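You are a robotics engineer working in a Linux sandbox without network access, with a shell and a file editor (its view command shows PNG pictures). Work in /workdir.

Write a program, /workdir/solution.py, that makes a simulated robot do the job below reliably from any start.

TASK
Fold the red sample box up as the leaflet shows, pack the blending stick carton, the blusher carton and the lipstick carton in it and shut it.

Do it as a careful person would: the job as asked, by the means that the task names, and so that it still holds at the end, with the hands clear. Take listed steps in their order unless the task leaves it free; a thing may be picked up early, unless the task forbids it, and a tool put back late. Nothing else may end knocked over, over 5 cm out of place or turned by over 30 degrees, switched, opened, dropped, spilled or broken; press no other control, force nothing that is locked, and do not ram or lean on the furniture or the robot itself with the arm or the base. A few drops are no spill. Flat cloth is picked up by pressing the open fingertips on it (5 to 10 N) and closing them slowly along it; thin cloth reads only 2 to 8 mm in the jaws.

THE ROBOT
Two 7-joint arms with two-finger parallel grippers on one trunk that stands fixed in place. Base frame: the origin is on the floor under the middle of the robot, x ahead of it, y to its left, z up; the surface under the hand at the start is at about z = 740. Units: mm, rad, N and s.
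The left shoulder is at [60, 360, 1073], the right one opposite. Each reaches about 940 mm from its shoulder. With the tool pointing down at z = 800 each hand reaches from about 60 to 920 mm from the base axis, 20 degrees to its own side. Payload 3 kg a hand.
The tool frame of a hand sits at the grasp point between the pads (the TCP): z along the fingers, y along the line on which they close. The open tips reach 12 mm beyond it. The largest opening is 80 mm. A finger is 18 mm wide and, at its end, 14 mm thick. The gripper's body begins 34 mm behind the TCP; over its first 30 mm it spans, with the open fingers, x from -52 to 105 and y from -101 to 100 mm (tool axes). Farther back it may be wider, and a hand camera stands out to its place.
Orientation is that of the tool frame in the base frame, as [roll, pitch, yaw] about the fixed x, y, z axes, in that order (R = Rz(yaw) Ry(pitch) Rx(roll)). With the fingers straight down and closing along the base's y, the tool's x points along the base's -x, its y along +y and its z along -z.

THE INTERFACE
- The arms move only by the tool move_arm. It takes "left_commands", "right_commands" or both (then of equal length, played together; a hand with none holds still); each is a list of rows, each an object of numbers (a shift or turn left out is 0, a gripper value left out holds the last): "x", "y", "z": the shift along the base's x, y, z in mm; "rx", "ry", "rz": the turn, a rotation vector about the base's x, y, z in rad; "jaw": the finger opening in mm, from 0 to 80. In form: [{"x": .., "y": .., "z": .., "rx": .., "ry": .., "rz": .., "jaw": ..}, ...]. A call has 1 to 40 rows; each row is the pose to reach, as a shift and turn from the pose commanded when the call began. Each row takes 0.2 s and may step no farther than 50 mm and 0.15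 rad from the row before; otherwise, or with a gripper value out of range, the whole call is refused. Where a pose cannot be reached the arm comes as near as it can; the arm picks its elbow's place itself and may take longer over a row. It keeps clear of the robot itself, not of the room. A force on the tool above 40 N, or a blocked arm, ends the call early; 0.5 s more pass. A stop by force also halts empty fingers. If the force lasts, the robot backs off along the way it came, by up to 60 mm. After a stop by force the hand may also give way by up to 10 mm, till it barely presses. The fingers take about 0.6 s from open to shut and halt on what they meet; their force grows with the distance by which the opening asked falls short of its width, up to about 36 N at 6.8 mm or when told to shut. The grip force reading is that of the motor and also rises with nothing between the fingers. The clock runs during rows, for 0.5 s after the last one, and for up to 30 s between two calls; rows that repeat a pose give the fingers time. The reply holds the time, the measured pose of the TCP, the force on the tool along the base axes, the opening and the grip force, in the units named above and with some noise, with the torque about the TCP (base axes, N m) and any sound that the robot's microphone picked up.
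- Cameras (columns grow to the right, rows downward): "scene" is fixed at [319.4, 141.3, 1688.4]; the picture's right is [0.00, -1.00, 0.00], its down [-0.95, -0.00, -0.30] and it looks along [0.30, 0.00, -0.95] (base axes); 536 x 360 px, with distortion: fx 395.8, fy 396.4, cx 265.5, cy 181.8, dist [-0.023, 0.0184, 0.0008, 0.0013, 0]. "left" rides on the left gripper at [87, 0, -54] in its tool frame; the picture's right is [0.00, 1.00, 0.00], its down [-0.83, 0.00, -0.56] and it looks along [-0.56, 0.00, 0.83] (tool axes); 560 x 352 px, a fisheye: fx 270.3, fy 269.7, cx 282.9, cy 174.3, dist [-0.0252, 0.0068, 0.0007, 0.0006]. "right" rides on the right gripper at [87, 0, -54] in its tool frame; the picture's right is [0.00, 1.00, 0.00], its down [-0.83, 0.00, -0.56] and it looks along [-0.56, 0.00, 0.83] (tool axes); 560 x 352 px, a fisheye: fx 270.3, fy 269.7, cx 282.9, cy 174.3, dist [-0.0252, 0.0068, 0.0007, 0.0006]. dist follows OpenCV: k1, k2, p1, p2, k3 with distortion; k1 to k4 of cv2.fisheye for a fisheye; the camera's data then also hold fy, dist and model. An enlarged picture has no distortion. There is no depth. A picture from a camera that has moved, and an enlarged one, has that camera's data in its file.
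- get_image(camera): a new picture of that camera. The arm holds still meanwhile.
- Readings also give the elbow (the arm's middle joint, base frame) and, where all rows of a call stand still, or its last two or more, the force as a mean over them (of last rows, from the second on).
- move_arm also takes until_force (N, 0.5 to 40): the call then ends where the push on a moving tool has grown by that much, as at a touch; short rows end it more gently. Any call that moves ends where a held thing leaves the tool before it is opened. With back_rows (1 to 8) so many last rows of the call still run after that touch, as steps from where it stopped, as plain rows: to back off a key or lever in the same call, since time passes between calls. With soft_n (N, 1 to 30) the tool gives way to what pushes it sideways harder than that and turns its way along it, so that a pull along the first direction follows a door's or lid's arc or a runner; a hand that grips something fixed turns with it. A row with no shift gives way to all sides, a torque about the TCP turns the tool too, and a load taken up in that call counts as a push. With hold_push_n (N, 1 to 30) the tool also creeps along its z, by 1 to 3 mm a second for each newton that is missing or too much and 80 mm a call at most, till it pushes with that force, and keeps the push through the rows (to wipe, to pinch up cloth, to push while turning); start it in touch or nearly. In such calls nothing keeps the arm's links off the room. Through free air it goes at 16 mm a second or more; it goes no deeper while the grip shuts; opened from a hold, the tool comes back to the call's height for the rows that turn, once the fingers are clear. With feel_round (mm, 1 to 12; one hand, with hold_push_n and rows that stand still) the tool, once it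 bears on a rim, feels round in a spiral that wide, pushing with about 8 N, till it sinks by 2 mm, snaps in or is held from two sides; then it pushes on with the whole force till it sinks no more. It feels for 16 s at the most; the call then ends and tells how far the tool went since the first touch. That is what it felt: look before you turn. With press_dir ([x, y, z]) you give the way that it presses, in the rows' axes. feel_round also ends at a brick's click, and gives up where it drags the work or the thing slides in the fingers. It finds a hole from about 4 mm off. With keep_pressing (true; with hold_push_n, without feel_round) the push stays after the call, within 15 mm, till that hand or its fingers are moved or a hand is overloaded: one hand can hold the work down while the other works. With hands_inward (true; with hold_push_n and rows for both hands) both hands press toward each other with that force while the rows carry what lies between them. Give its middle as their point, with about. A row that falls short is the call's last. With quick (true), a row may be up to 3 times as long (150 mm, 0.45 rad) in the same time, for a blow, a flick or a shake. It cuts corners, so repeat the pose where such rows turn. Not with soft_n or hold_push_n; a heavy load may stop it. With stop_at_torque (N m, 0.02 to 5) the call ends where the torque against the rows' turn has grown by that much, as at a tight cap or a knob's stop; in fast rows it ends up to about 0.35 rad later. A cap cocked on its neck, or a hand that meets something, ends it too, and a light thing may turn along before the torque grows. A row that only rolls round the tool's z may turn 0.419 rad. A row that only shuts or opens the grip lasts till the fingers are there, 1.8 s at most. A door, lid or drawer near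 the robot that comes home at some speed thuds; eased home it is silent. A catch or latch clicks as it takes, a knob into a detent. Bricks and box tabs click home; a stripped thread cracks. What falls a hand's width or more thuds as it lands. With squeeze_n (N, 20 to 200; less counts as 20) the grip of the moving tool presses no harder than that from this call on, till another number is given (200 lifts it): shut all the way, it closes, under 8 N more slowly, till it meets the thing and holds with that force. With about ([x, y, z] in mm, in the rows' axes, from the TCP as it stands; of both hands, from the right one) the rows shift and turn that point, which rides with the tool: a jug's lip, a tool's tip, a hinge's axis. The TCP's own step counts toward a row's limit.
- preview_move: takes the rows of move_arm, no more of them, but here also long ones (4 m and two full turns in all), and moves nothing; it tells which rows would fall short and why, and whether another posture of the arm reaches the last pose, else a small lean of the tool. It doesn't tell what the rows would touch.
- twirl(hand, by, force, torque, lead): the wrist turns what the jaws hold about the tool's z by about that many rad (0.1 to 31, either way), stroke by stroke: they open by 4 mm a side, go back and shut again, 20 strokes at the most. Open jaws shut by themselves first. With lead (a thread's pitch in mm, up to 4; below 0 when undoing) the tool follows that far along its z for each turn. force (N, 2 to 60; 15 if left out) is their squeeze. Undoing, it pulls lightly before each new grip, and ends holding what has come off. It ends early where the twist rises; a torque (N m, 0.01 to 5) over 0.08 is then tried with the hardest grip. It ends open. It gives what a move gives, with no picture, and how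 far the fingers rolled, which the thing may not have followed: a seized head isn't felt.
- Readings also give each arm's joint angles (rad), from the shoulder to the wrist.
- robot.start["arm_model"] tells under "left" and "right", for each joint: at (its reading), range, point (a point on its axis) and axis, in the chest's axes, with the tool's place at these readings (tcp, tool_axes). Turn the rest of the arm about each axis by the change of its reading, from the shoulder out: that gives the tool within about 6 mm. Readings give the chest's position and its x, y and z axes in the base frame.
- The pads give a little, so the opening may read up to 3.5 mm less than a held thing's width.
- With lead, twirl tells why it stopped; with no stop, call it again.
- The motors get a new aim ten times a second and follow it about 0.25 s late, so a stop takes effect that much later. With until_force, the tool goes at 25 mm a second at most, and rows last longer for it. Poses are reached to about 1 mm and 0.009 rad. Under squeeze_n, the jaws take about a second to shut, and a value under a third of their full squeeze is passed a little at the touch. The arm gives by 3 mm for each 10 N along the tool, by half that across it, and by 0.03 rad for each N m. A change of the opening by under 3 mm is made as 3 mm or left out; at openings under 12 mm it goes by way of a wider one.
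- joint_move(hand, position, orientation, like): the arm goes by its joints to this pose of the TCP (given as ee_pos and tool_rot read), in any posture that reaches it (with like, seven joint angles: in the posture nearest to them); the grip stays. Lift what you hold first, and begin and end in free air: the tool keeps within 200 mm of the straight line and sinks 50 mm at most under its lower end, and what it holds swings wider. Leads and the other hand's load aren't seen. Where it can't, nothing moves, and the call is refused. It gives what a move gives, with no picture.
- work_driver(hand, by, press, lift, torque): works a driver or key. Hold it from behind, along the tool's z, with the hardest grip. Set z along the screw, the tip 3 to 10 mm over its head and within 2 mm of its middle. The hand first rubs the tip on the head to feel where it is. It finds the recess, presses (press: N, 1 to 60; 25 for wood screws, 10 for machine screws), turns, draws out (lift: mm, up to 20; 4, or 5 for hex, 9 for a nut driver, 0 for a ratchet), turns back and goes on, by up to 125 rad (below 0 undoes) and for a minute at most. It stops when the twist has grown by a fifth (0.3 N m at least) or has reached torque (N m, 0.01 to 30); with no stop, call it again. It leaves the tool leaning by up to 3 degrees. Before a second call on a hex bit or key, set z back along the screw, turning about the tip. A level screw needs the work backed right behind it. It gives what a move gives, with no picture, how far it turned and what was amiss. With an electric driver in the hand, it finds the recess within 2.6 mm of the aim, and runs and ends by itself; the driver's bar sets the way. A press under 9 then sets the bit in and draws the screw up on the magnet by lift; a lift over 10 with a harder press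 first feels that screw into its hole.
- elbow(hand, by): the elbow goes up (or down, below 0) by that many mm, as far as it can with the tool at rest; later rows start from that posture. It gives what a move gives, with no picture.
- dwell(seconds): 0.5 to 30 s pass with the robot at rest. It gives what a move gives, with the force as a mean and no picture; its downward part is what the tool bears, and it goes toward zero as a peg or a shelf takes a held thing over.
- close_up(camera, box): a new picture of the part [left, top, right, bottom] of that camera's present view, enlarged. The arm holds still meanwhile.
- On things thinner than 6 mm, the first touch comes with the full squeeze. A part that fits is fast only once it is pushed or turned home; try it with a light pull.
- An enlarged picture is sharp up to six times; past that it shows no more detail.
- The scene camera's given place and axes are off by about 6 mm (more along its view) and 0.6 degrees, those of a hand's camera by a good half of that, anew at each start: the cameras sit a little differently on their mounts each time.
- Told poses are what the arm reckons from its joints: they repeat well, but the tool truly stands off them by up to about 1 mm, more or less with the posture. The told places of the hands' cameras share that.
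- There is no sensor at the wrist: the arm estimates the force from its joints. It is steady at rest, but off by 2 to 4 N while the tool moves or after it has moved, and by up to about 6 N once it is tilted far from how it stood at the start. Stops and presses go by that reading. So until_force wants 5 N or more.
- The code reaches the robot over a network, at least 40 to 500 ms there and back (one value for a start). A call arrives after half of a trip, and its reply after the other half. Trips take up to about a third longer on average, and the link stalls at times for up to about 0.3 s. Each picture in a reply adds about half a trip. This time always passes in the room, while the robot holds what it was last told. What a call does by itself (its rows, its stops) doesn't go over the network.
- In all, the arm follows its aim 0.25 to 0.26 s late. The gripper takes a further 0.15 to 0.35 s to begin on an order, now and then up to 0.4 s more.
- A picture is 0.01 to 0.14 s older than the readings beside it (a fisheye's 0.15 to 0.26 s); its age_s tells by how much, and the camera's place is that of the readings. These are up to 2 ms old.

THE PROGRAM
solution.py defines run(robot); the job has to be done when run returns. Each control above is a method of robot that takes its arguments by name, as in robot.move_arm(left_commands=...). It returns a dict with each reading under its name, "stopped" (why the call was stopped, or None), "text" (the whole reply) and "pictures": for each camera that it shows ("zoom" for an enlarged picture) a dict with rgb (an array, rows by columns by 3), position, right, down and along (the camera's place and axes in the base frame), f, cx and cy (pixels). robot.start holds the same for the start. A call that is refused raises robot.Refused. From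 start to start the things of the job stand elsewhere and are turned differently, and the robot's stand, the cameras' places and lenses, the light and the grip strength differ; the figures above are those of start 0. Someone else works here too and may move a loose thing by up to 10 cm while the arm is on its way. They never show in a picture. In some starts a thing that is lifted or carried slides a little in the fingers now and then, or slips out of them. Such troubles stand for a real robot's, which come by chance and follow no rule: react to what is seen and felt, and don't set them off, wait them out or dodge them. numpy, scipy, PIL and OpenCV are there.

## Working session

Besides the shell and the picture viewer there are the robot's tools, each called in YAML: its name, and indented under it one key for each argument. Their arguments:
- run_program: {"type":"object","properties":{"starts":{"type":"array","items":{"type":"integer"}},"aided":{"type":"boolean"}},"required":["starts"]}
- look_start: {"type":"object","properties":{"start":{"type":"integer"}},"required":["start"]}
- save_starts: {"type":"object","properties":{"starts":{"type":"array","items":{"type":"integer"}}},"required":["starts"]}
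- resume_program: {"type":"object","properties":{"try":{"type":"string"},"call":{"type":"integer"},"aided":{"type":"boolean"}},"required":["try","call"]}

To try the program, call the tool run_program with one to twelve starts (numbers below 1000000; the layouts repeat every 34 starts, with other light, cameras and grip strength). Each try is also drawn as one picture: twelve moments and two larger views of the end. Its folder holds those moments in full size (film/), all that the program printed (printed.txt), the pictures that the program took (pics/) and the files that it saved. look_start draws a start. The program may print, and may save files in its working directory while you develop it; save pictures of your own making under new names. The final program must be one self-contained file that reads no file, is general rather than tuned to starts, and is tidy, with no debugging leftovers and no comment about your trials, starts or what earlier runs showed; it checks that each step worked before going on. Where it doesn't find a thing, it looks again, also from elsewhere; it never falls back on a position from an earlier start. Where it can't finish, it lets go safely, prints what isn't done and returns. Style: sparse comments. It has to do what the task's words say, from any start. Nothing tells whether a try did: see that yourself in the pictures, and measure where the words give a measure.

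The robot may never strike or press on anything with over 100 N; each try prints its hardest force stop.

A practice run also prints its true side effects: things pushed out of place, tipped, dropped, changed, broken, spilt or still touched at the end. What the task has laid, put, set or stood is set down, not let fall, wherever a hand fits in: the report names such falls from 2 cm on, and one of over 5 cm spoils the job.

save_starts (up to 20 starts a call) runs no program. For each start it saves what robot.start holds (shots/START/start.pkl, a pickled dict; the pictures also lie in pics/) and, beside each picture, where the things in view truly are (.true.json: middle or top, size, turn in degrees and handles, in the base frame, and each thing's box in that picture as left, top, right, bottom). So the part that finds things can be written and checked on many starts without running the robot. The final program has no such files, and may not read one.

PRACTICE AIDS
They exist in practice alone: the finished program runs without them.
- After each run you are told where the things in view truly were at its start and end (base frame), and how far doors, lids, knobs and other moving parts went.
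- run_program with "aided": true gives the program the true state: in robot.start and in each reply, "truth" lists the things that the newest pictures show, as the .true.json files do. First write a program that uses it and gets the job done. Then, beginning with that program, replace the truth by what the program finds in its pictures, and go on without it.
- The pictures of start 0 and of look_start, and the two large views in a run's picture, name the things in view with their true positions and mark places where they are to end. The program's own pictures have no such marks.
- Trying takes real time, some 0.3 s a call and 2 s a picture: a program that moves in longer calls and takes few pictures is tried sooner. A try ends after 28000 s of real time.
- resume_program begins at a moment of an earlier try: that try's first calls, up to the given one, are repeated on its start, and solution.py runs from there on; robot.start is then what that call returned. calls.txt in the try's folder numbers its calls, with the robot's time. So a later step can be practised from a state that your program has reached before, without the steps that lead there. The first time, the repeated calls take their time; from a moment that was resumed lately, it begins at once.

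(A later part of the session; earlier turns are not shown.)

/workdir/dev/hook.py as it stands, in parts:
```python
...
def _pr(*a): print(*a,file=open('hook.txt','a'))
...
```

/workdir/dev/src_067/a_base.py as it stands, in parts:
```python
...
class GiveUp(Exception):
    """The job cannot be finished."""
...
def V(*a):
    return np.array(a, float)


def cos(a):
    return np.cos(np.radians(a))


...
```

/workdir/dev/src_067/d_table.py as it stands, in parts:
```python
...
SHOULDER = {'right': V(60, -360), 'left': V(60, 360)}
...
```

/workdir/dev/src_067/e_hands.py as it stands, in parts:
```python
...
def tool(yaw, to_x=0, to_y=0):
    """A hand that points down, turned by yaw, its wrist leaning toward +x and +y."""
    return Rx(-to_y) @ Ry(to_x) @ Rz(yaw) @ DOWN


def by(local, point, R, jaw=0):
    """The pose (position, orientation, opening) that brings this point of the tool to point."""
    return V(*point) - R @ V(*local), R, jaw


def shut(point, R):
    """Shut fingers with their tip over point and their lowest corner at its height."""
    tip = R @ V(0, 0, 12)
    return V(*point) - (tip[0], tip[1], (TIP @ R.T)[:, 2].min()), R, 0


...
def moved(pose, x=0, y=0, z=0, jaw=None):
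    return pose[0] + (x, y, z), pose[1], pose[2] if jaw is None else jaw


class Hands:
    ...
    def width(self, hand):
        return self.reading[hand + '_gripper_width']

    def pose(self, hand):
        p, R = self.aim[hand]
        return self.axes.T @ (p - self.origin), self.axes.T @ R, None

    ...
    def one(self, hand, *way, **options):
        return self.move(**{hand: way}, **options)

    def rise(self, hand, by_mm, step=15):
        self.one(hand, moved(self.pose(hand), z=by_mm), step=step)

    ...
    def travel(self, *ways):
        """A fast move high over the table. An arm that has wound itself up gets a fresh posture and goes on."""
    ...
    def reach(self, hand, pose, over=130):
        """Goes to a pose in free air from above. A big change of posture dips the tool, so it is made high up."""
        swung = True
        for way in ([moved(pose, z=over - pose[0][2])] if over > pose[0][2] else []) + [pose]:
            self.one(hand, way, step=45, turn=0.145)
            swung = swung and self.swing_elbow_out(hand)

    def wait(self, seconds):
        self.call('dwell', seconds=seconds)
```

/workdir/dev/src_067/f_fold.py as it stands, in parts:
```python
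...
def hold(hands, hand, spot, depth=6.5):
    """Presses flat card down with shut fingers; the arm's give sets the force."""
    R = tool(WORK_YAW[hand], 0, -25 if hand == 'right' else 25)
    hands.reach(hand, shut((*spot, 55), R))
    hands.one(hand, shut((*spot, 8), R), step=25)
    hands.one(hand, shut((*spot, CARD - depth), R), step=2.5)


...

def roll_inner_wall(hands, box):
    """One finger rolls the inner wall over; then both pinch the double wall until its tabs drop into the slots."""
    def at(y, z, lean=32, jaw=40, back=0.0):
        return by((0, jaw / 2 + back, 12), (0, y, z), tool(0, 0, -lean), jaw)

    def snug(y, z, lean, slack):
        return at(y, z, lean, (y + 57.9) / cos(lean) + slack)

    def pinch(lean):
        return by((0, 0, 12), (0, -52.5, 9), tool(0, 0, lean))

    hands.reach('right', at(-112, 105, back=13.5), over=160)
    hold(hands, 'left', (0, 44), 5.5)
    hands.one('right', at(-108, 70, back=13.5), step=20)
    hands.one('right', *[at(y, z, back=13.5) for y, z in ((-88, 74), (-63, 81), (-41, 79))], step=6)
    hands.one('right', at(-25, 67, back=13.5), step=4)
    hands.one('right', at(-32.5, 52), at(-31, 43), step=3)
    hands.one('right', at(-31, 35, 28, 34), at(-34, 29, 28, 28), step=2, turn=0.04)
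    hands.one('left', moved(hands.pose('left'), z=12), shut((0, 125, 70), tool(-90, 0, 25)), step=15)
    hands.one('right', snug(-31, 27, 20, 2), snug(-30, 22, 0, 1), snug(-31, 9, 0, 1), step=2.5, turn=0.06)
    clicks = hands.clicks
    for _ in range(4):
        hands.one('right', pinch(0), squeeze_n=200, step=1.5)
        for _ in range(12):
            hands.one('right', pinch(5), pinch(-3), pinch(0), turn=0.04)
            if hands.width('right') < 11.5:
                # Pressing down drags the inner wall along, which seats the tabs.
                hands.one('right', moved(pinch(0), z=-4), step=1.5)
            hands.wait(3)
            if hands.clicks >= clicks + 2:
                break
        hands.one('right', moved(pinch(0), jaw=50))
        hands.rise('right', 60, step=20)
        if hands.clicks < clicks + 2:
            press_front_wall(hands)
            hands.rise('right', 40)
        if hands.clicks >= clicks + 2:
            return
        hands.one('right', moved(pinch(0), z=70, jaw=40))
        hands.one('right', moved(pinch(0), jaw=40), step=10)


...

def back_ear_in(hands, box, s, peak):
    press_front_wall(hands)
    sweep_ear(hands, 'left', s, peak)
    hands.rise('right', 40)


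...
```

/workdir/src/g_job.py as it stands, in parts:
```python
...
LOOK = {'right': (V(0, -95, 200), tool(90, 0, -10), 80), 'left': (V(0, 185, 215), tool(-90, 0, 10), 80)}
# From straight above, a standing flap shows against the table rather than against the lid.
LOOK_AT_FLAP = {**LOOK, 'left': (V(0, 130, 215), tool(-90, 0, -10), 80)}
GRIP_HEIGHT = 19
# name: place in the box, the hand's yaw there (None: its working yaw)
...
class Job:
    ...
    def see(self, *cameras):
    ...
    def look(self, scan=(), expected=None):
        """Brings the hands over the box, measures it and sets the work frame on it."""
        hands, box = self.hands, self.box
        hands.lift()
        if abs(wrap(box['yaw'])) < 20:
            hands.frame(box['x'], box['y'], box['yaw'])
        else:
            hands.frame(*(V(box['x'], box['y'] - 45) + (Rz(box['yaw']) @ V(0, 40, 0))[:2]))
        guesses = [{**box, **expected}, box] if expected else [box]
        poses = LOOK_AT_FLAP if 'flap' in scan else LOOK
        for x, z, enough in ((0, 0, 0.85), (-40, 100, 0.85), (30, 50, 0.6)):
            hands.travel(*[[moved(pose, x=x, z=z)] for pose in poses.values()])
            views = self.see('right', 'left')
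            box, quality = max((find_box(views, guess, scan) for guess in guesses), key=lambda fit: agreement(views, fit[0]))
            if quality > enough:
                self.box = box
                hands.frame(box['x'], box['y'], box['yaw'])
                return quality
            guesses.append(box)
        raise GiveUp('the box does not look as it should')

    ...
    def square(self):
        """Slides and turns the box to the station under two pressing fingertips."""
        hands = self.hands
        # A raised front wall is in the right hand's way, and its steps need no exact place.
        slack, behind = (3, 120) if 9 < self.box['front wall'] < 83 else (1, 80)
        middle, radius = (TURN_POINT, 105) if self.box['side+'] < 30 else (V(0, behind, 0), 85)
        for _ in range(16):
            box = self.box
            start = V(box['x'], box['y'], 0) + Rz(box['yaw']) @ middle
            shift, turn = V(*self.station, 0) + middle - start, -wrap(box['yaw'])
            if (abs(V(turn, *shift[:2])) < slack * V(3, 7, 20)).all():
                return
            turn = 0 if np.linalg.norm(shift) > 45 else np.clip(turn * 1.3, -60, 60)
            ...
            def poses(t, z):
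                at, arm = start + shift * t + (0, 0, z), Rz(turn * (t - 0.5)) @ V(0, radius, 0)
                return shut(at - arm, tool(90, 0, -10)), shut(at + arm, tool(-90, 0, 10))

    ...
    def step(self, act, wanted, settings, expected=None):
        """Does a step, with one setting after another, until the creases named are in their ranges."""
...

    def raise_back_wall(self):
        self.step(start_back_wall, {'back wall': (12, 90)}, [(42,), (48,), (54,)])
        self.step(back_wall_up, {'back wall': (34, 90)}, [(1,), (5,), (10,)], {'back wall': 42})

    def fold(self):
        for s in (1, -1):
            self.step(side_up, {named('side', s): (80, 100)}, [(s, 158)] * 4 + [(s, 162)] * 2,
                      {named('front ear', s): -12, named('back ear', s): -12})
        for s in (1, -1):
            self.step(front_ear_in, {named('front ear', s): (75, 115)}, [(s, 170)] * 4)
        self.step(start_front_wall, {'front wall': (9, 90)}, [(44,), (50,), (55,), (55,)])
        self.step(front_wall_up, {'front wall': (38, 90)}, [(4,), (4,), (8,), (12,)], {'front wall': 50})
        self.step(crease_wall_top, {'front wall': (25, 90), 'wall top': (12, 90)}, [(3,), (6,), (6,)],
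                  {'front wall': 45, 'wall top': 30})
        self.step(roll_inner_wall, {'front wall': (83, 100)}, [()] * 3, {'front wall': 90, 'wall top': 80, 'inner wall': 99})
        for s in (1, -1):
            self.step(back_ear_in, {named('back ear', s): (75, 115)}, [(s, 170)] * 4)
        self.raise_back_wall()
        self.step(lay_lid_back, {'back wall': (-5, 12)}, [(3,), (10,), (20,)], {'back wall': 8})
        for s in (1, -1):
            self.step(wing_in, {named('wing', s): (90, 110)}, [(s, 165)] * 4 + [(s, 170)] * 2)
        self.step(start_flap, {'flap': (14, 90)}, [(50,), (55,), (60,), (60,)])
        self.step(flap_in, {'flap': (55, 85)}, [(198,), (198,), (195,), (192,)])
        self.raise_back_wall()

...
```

```bash
cd /workdir && python3 - <<'EOF'
import cv2,numpy as np
def crop(f,x0,y0,x1,y1,s):
    im=cv2.imread(f)[y0:y1,x0:x1]; im=cv2.resize(im,None,fx=s,fy=s,interpolation=cv2.INTER_CUBIC); im=np.uint8(255*(im/255.)**0.7); cv2.putText(im,f[5:18]+f[-14:],(3,14),0,0.5,(0,255,255),1); return im
a='runs/068_start3443/pics/'; b='runs/069_start3443/pics/'
rows=[]
for fa,fb,box in (('442_right','404_right',(160,40,400,200)),('667_right','445_right',(160,70,400,190)),('668_left','446_left',(200,180,380,260))):
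    s=600/(box[2]-box[0]); rows.append(np.hstack([crop(a+fa+'.png',*box,s),crop(b+fb+'.png',*box,s)]))
cv2.imwrite('pics/m.png',np.vstack(rows))
EOF
python3 -c "
from PIL import Image; print(Image.open('/workdir/runs/068_start3443/film/07_818s.png').size)"
```

```text
(640, 400)
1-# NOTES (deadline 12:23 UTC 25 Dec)
2:Leaflet: 2 sides up, 3 front ears in, 4 front wall up, 5 inner wall rolled over (tabs in slots), 6 back ears in, 7 back wall up, 8 wings+flap in, 9 lid shut (wings+flap inside).
3:Box frame (origin base centre, +y to lid, truth yaw = box x axis), card ~2.8 thick, hinges mid-thickness, table z=740 always, table edge square to robot at x 320..500, leaflet x>=780
4- base +-91.5 x +-56.5; side x 91.5..134.7,y+-53.2; front ears x94.5..133,y-53.2..-107.5 (chamfer (133,-88)-(123,-108)); back ears y53.2..102.5
5: front wall y-56.5..-99.5 (x+-92.7); wall top ..-106.2; inner wall ..-146 (x+-88.5->86), tabs to -149 |x|33..68; slots y-47.5..-52
6- back wall 56.5..99.7; lid ..202.9 (x+-87.5); flap ..237 (x82->71); wings x86.8..122, outer edge y144..182
7-Hand = Franka hand, tip 12 beyond TCP, tip 18(x) x 14(y each), finger slants out to y=26 at base, body 34 behind TCP (+-100 y, +-31 x), camera at x=87
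8-truth list is limited to 16 things. dev/mont.py cols scale files -> pics/m.png
--
--
27-Run 036 (from 035 call 94): crease_top + roll_in work. Stop "held thing left the tool" resets BOTH hands' commands -> resync and continue.
28:Run 038: tabs (L~44) touch base at delta 155 (wt 99); plain pinch is friction-locked. Try: lean hand inward, pinch, rotate outward (lifts inner tip). Or iw-first (034 got delta 173, wt 50).
29-Run 041: low pinch (tips z=9, lean 0) reaches delta 166 (wt 80, iw 86) and stalls at 36 N; high pinch stalls at 158. On resume subtract the press offset from b.cmd.
30:Run 042: low pinch + 10 s wait (grip only 21 N at start 30) creeps home: width 9.4, 'heard: click, click' on next rock; wt 80, iw 101.
31-Run 043: latch holds; back ears (F presses wall top) + wings (L holds y=193, F prises) work -> call 181 has wings 95/97. Plan: flap = L holds flap, F pinches side and lifts 50deg, then F holds lid y=150 + L folds flat; back wall = rock + push; close with F pressing wall top (20N) and L pushing lid.
32-Run 046: no lid latch: with flap rest 100 the lid springs open again. Flap must rest ~60 (its spring holds the lid) -> F shoehorns the flap at l=55..75 while L pushes near the hinge.
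33-Run 049: MILESTONE all fold steps + close_lid work (aided, piecewise, start 30). Next: whole chain on other starts, parking/packing cartons, vision.
--
35-Final program is built from src/*.py (dev/build.sh). Packing plan: stick along y at x=-41 (grip along x), blusher (yaw 0) lowered at x=6,y=8 and slid to x=-13 pushing the stick, lipstick along y at x=46; fingers are 26 thick at wall-top height.
36:Colours rel. to table (log R/G, log B/G, log G): red (1.07,-.22,-.7) stick (.21,-.08,0) blusher (.56,-.03,.1) lipstick (.28,-.24,dark)
37:Vision written (src/b_view, c_box, d_table): survey with 7 views calibrates to <1 mm. Table near edge 336/386/436/486, right edge -256..-460(50 steps); applicators at y=right+750, x=edge+170..255. WB fixed per camera, exposure per picture. Lipstick top may glare.
38-Decision: one config only (lid to the left, right=F, left=L), x0=near+95 (overhang), y0 in [-140,-40] (pref -65), reach limit 795 from shoulder (start 23 lipstick at 826 needs lean).
39-
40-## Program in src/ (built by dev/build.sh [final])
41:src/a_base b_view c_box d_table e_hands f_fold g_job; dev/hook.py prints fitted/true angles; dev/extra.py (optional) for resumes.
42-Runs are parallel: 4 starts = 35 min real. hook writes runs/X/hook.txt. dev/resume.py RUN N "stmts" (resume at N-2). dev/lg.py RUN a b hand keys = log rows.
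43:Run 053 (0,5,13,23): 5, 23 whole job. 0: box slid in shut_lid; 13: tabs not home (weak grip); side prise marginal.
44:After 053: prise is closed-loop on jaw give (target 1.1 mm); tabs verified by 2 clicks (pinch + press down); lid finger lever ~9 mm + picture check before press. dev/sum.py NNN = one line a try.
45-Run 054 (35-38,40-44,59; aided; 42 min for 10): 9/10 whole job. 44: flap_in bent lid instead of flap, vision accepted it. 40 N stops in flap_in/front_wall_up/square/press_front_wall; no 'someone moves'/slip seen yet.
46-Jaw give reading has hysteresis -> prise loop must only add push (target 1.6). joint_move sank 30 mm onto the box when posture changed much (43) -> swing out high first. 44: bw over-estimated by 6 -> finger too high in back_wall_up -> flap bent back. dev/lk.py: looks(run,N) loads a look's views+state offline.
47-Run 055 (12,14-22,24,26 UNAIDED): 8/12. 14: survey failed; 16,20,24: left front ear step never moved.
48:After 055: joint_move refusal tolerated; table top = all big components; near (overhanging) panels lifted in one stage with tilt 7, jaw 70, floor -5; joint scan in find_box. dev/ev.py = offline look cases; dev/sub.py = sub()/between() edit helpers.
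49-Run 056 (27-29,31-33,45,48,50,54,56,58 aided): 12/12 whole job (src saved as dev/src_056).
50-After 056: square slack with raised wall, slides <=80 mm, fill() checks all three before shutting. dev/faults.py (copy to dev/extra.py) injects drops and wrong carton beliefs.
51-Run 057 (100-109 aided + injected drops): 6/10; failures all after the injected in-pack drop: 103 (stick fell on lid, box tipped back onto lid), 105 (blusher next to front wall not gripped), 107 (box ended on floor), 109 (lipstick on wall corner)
--
```

View /workdir/pics/m.png

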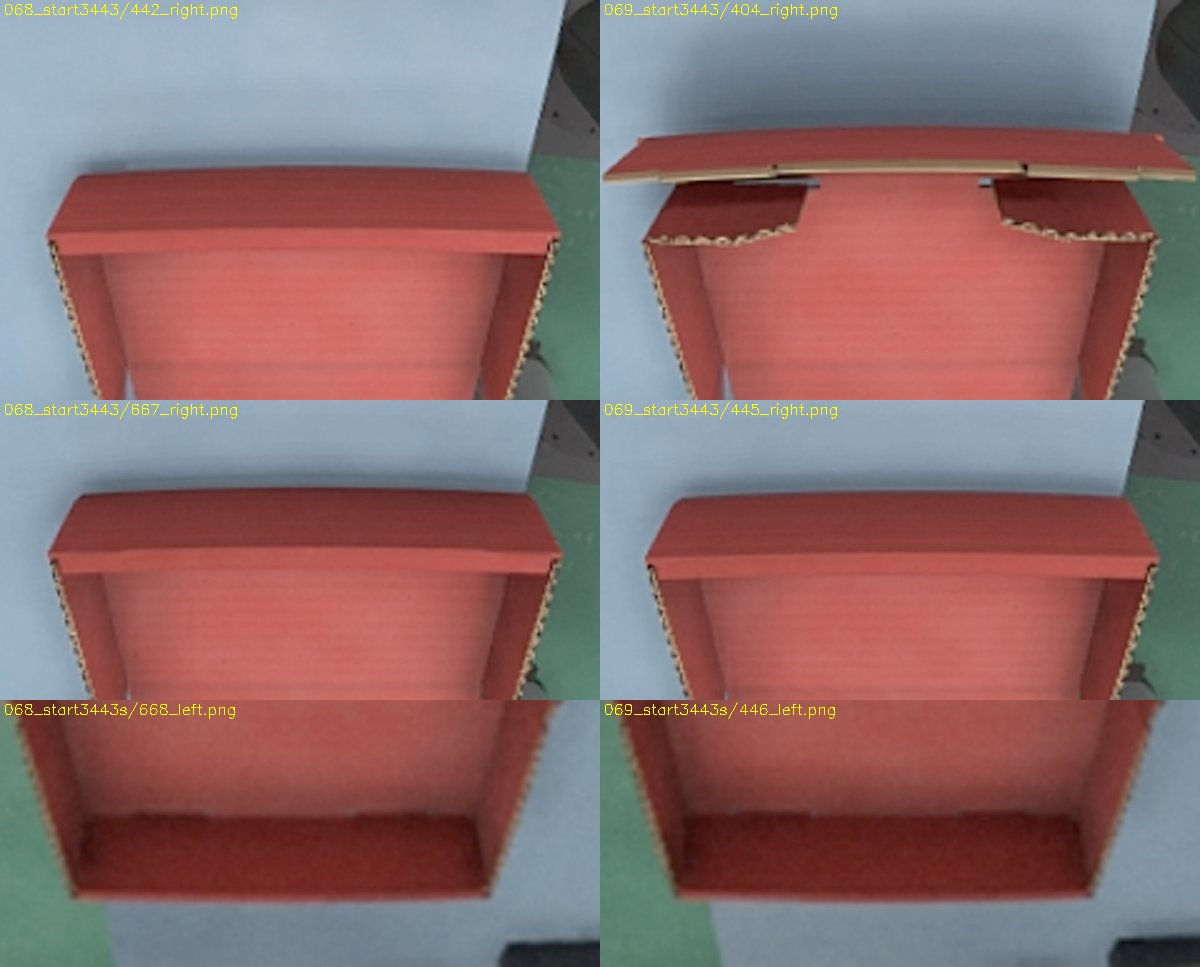

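```bash
cd /workdir && cat > /tmp/d.py <<'EOF'
import glob,re,collections,numpy as np
W={'side_up':('rs ls',80,100),'front_ear_in':('rfe lfe',75,115),'start_front_wall':('fw',9,90),'front_wall_up':('fw',38,90),'crease_wall_top':('fw wt',25,90),'roll_inner_wall':('fw',83,100),'back_ear_in':('rbe lbe',75,115),'start_back_wall':('bw',12,90),'back_wall_up':('bw',34,90),'lay_lid_back':('bw',-5,12),'wing_in':('rlw llw',90,110),'start_flap':('lf',14,90),'flap_in':('lf',55,85),'crease_lid':('bw l',20,90),'shut_lid':('bw l',80,105)}
D=collections.defaultdict(list); Q=collections.defaultdict(list)
for d in glob.glob('runs/05[6-9]_*')+glob.glob('runs/06*_*'):
    try: L=open(d+'/hook.txt').read().split('\n')
    except: continue
    for l in L:
        m=re.match(r'\d+ (\w+) q([\d.]+)',l)
        if m: Q[m.group(1)].append(float(m.group(2)))
        if m and m.group(1) in W:
            for k,v in re.findall(r' (\w+)=(-?\d+)',l):
                if k in W[m.group(1)][0].split(): D[m.group(1),k].append(int(v))
for (s,k),v in D.items(): v=sorted(v); print(s,k,W[s][1:],len(v),v[:6],'..',int(np.median(v)),'..',v[-4:],'minq',sorted(Q[s])[:2])
EOF
python3 /tmp/d.py; sed -n 1,14p runs/069_start3441/hook.txt | cut -c1-150
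```

```text
side_up rs (80, 100) 59 [-1, 12, 84, 84, 84, 85] .. 86 .. [88, 88, 88, 88] minq [0.92, 0.93]
side_up ls (80, 100) 57 [85, 85, 86, 87, 87, 87] .. 89 .. [90, 91, 91, 92] minq [0.92, 0.93]
front_ear_in rfe (75, 115) 57 [89, 89, 89, 89, 90, 90] .. 91 .. [93, 93, 93, 95] minq [0.93, 0.94]
front_ear_in lfe (75, 115) 59 [-12, -11, -11, -11, 88, 88] .. 91 .. [93, 93, 94, 96] minq [0.93, 0.94]
start_front_wall fw (9, 90) 55 [14, 16, 17, 17, 18, 18] .. 21 .. [23, 23, 23, 23] minq [0.96, 0.98]
front_wall_up fw (38, 90) 55 [52, 52, 52, 52, 52, 52] .. 53 .. [53, 54, 54, 55] minq [0.96, 0.96]
crease_wall_top fw (25, 90) 55 [42, 42, 42, 43, 43, 43] .. 44 .. [46, 46, 46, 46] minq [0.96, 0.98]
crease_wall_top wt (25, 90) 55 [29, 29, 30, 30, 30, 30] .. 31 .. [33, 33, 33, 34] minq [0.96, 0.98]
roll_inner_wall fw (83, 100) 56 [50, 83, 84, 84, 85, 85] .. 87 .. [90, 90, 90, 91] minq [0.93, 0.94]
back_ear_in rbe (75, 115) 55 [89, 89, 89, 89, 89, 89] .. 90 .. [92, 92, 93, 94] minq [0.93, 0.94]
back_ear_in lbe (75, 115) 55 [89, 90, 90, 91, 91, 91] .. 92 .. [94, 94, 94, 95] minq [0.93, 0.94]
wing_in rlw (90, 110) 55 [92, 93, 93, 94, 94, 94] .. 97 .. [98, 99, 99, 100] minq [0.92, 0.95]
wing_in llw (90, 110) 55 [94, 94, 95, 95, 95, 95] .. 98 .. [100, 100, 101, 102] minq [0.92, 0.95]
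start_flap lf (14, 90) 53 [7, 25, 27, 28, 28, 28] .. 31 .. [34, 35, 36, 36] minq [0.93, 0.94]
flap_in lf (55, 85) 53 [61, 61, 61, 62, 62, 62] .. 64 .. [67, 67, 68, 110] minq [0.92, 0.94]
start_back_wall bw (12, 90) 63 [1, 14, 14, 15, 15, 15] .. 17 .. [20, 20, 20, 21] minq [0.92, 0.92]
back_wall_up bw (34, 90) 62 [42, 42, 42, 43, 43, 43] .. 43 .. [44, 44, 45, 45] minq [0.93, 0.93]
crease_lid bw (20, 90) 47 [49, 49, 49, 50, 50, 50] .. 51 .. [52, 52, 52, 52] minq [0.91, 0.94]
crease_lid l (20, 90) 47 [32, 32, 32, 32, 32, 33] .. 34 .. [35, 35, 35, 36] minq [0.91, 0.94]
shut_lid bw (80, 105) 47 [87, 87, 87, 88, 88, 88] .. 89 .. [91, 92, 92, 92] minq [0.96, 0.97]
shut_lid l (80, 105) 47 [84, 85, 85, 85, 85, 85] .. 86 .. [88, 88, 88, 89] minq [0.96, 0.97]
lay_lid_back bw (-5, 12) 11 [7, 8, 8, 8, 9, 9] .. 9 .. [9, 10, 10, 10] minq [0.96, 0.97]
32 put blendin True (29,331,-90) err 2,0,-0 z0
49 put blusher True (10,-262,-0) err 1,2,-0 z0
54 clear_space q0.99 (77,-12,-78)
71 square q0.99 (11,7,-76)
88 square q0.99 (-11,3,-34)
105 square q0.99 (-7,-1,-6)
122 square q1.00 (-3,-0,-2)
190 side_up q0.99 (-9,4,4) rs=-1
207 square q0.99 (-2,1,1)
240 side_up q0.99 (-5,3,3) rs=12/13
240 refind ('blending stick', 'blusher', 'lipstick')
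261 clear_space q0.99 (-5,3,3)
278 square q0.99 (-3,1,1)
304 side_up q0.99 (-3,1,2) rs=87/86
```

```bash
cd /workdir && python3 - <<'EOF'
def sub(p,a,b):
    s=open(p).read(); assert s.count(a)==1,(p,a,s.count(a)); open(p,'w').write(s.replace(a,b))
g='src/g_job.py'; f='src/f_fold.py'
sub(g,"""# From straight above, a standing flap shows against the table rather than against the lid.
LOOK_AT_FLAP = {**LOOK, 'left': (V(0, 130, 215), tool(-90, 0, -10), 80)}
""","""# From straight above, a standing flap shows against the table rather than against the lid.
OVER_FLAP = V(0, 130, 215), tool(-90, 0, -10), 80
""")
sub(g,"""        poses = LOOK_AT_FLAP if 'flap' in scan else LOOK
        for x, z, enough in ((0, 0, 0.85), (-40, 100, 0.85), (30, 50, 0.6)):
            hands.travel(*[[moved(pose, x=x, z=z)] for pose in poses.values()])
            views = self.see('right', 'left')
""","""        for x, z, enough in ((0, 0, 0.85), (-40, 100, 0.85), (30, 50, 0.6)):
            hands.travel(*[[moved(LOOK[hand], x=x, z=z)] for hand in SHOULDER])
            views = self.see('right', 'left')
            if 'flap' in scan:
                hands.one('left', moved(OVER_FLAP, x=x, z=z))
                views += self.see('left')
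                hands.one('left', moved(LOOK['left'], x=x, z=z))
""")
sub(g,"9 < self.box['front wall'] < 83","9 < self.box['front wall'] < 75")
sub(g,"""        self.step(roll_inner_wall, {'front wall': (83, 100)}, [()] * 3, {'front wall': 90, 'wall top': 80, 'inner wall': 99})
""","""        self.lock_front_wall()
""")
sub(g,"""    def raise_back_wall(self):
""","""    def lock_front_wall(self):
        upright = {'front wall': (75, 100)}
        self.step(roll_inner_wall, upright, [()] * 3, {'front wall': 90, 'wall top': 80, 'inner wall': 99})
        for _ in range(4):
            if not self.hands.tabs_home():
                self.step(seat_tabs, upright, [()])
        if not self.hands.tabs_home():
            raise GiveUp('the tabs did not click into their slots')

    def raise_back_wall(self):
""")
s=open(g).read().replace("self.hands.tabs_home()","tabs_home(self.hands)"); open(g,'w').write(s)
sub(g,"{'flap': (55, 85)}","{'flap': (54, 90)}")
s=open(f).read()
a=s.index("def roll_inner_wall"); b=s.index("def back_ear_in")
s=s[:a]+'''def roll_inner_wall(hands, box):
    """One finger rolls the inner wall over, which brings the two fingers astride the double wall."""
    def at(y, z, lean=32, jaw=40, back=0.0):
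        return by((0, jaw / 2 + back, 12), (0, y, z), tool(0, 0, -lean), jaw)

    def snug(y, z, lean, slack):
        return at(y, z, lean, (y + 57.9) / cos(lean) + slack)

    hands.reach('right', at(-112, 105, back=13.5), over=160)
    hold(hands, 'left', (0, 44), 5.5)
    hands.one('right', at(-108, 70, back=13.5), step=20)
    hands.one('right', *[at(y, z, back=13.5) for y, z in ((-88, 74), (-63, 81), (-41, 79))], step=6)
    hands.one('right', at(-25, 67, back=13.5), step=4)
    hands.one('right', at(-32.5, 52), at(-31, 43), step=3)
    hands.one('right', at(-31, 35, 28, 34), at(-34, 29, 28, 28), step=2, turn=0.04)
    hands.one('left', moved(hands.pose('left'), z=12), shut((0, 125, 70), tool(-90, 0, 25)), step=15)
    hands.one('right', snug(-31, 27, 20, 2), snug(-30, 22, 0, 1), snug(-31, 9, 0, 1), step=2.5, turn=0.06)
    pinch_wall(hands)


def astride(lean=0):
    return by((0, 0, 12), (0, -52.5, 9), tool(0, 0, lean))


def tabs_home(hands):
    return hands.clicks >= 2


def pinch_wall(hands):
    """Pinches and rocks the double wall until its two tabs click into the slots."""
    hands.one('right', astride(), squeeze_n=200, step=1.5)
    for _ in range(12):
        hands.one('right', astride(5), astride(-3), astride(), turn=0.04)
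        if hands.width('right') < 11.5:
            # Pressing down drags the inner wall along, which seats the tabs.
            hands.one('right', moved(astride(), z=-4), step=1.5)
        hands.wait(3)
        if tabs_home(hands):
            break
    hands.one('right', moved(astride(), jaw=50))
    hands.rise('right', 60, step=20)


def press_front_wall(hands):
    R = tool(90, 0, -20)
    hands.reach('right', shut((0, -50, 80), R))
    hands.one('right', shut((0, -47, 52), R), step=15)
    hands.one('right', shut((0, -47, 39.5), R), step=2.5)


def seat_tabs(hands, box):
    press_front_wall(hands)
    hands.rise('right', 40)
    if not tabs_home(hands):
        hands.one('right', moved(astride(), z=70, jaw=40))
        hands.one('right', moved(astride(), jaw=40), step=10)
        pinch_wall(hands)


'''+s[b:]
open(f,'w').write(s)
EOF
cat > dev/extra.py <<'EOF'

# dev: the first pinch is cut short, so that seat_tabs is exercised
_pw=pinch_wall; _first=[True]
def pinch_wall(hands):
    if _first[0] and int(hands.origin[0])//50%2==0:
        _first[0]=False; _pr('  SHORT PINCH')
        hands.one('right', astride(), squeeze_n=200, step=1.5)
        hands.one('right', moved(astride(), jaw=50)); hands.rise('right', 60, step=20)
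    else: _pw(hands)
EOF
dev/build.sh
```

```text
(no output)
```

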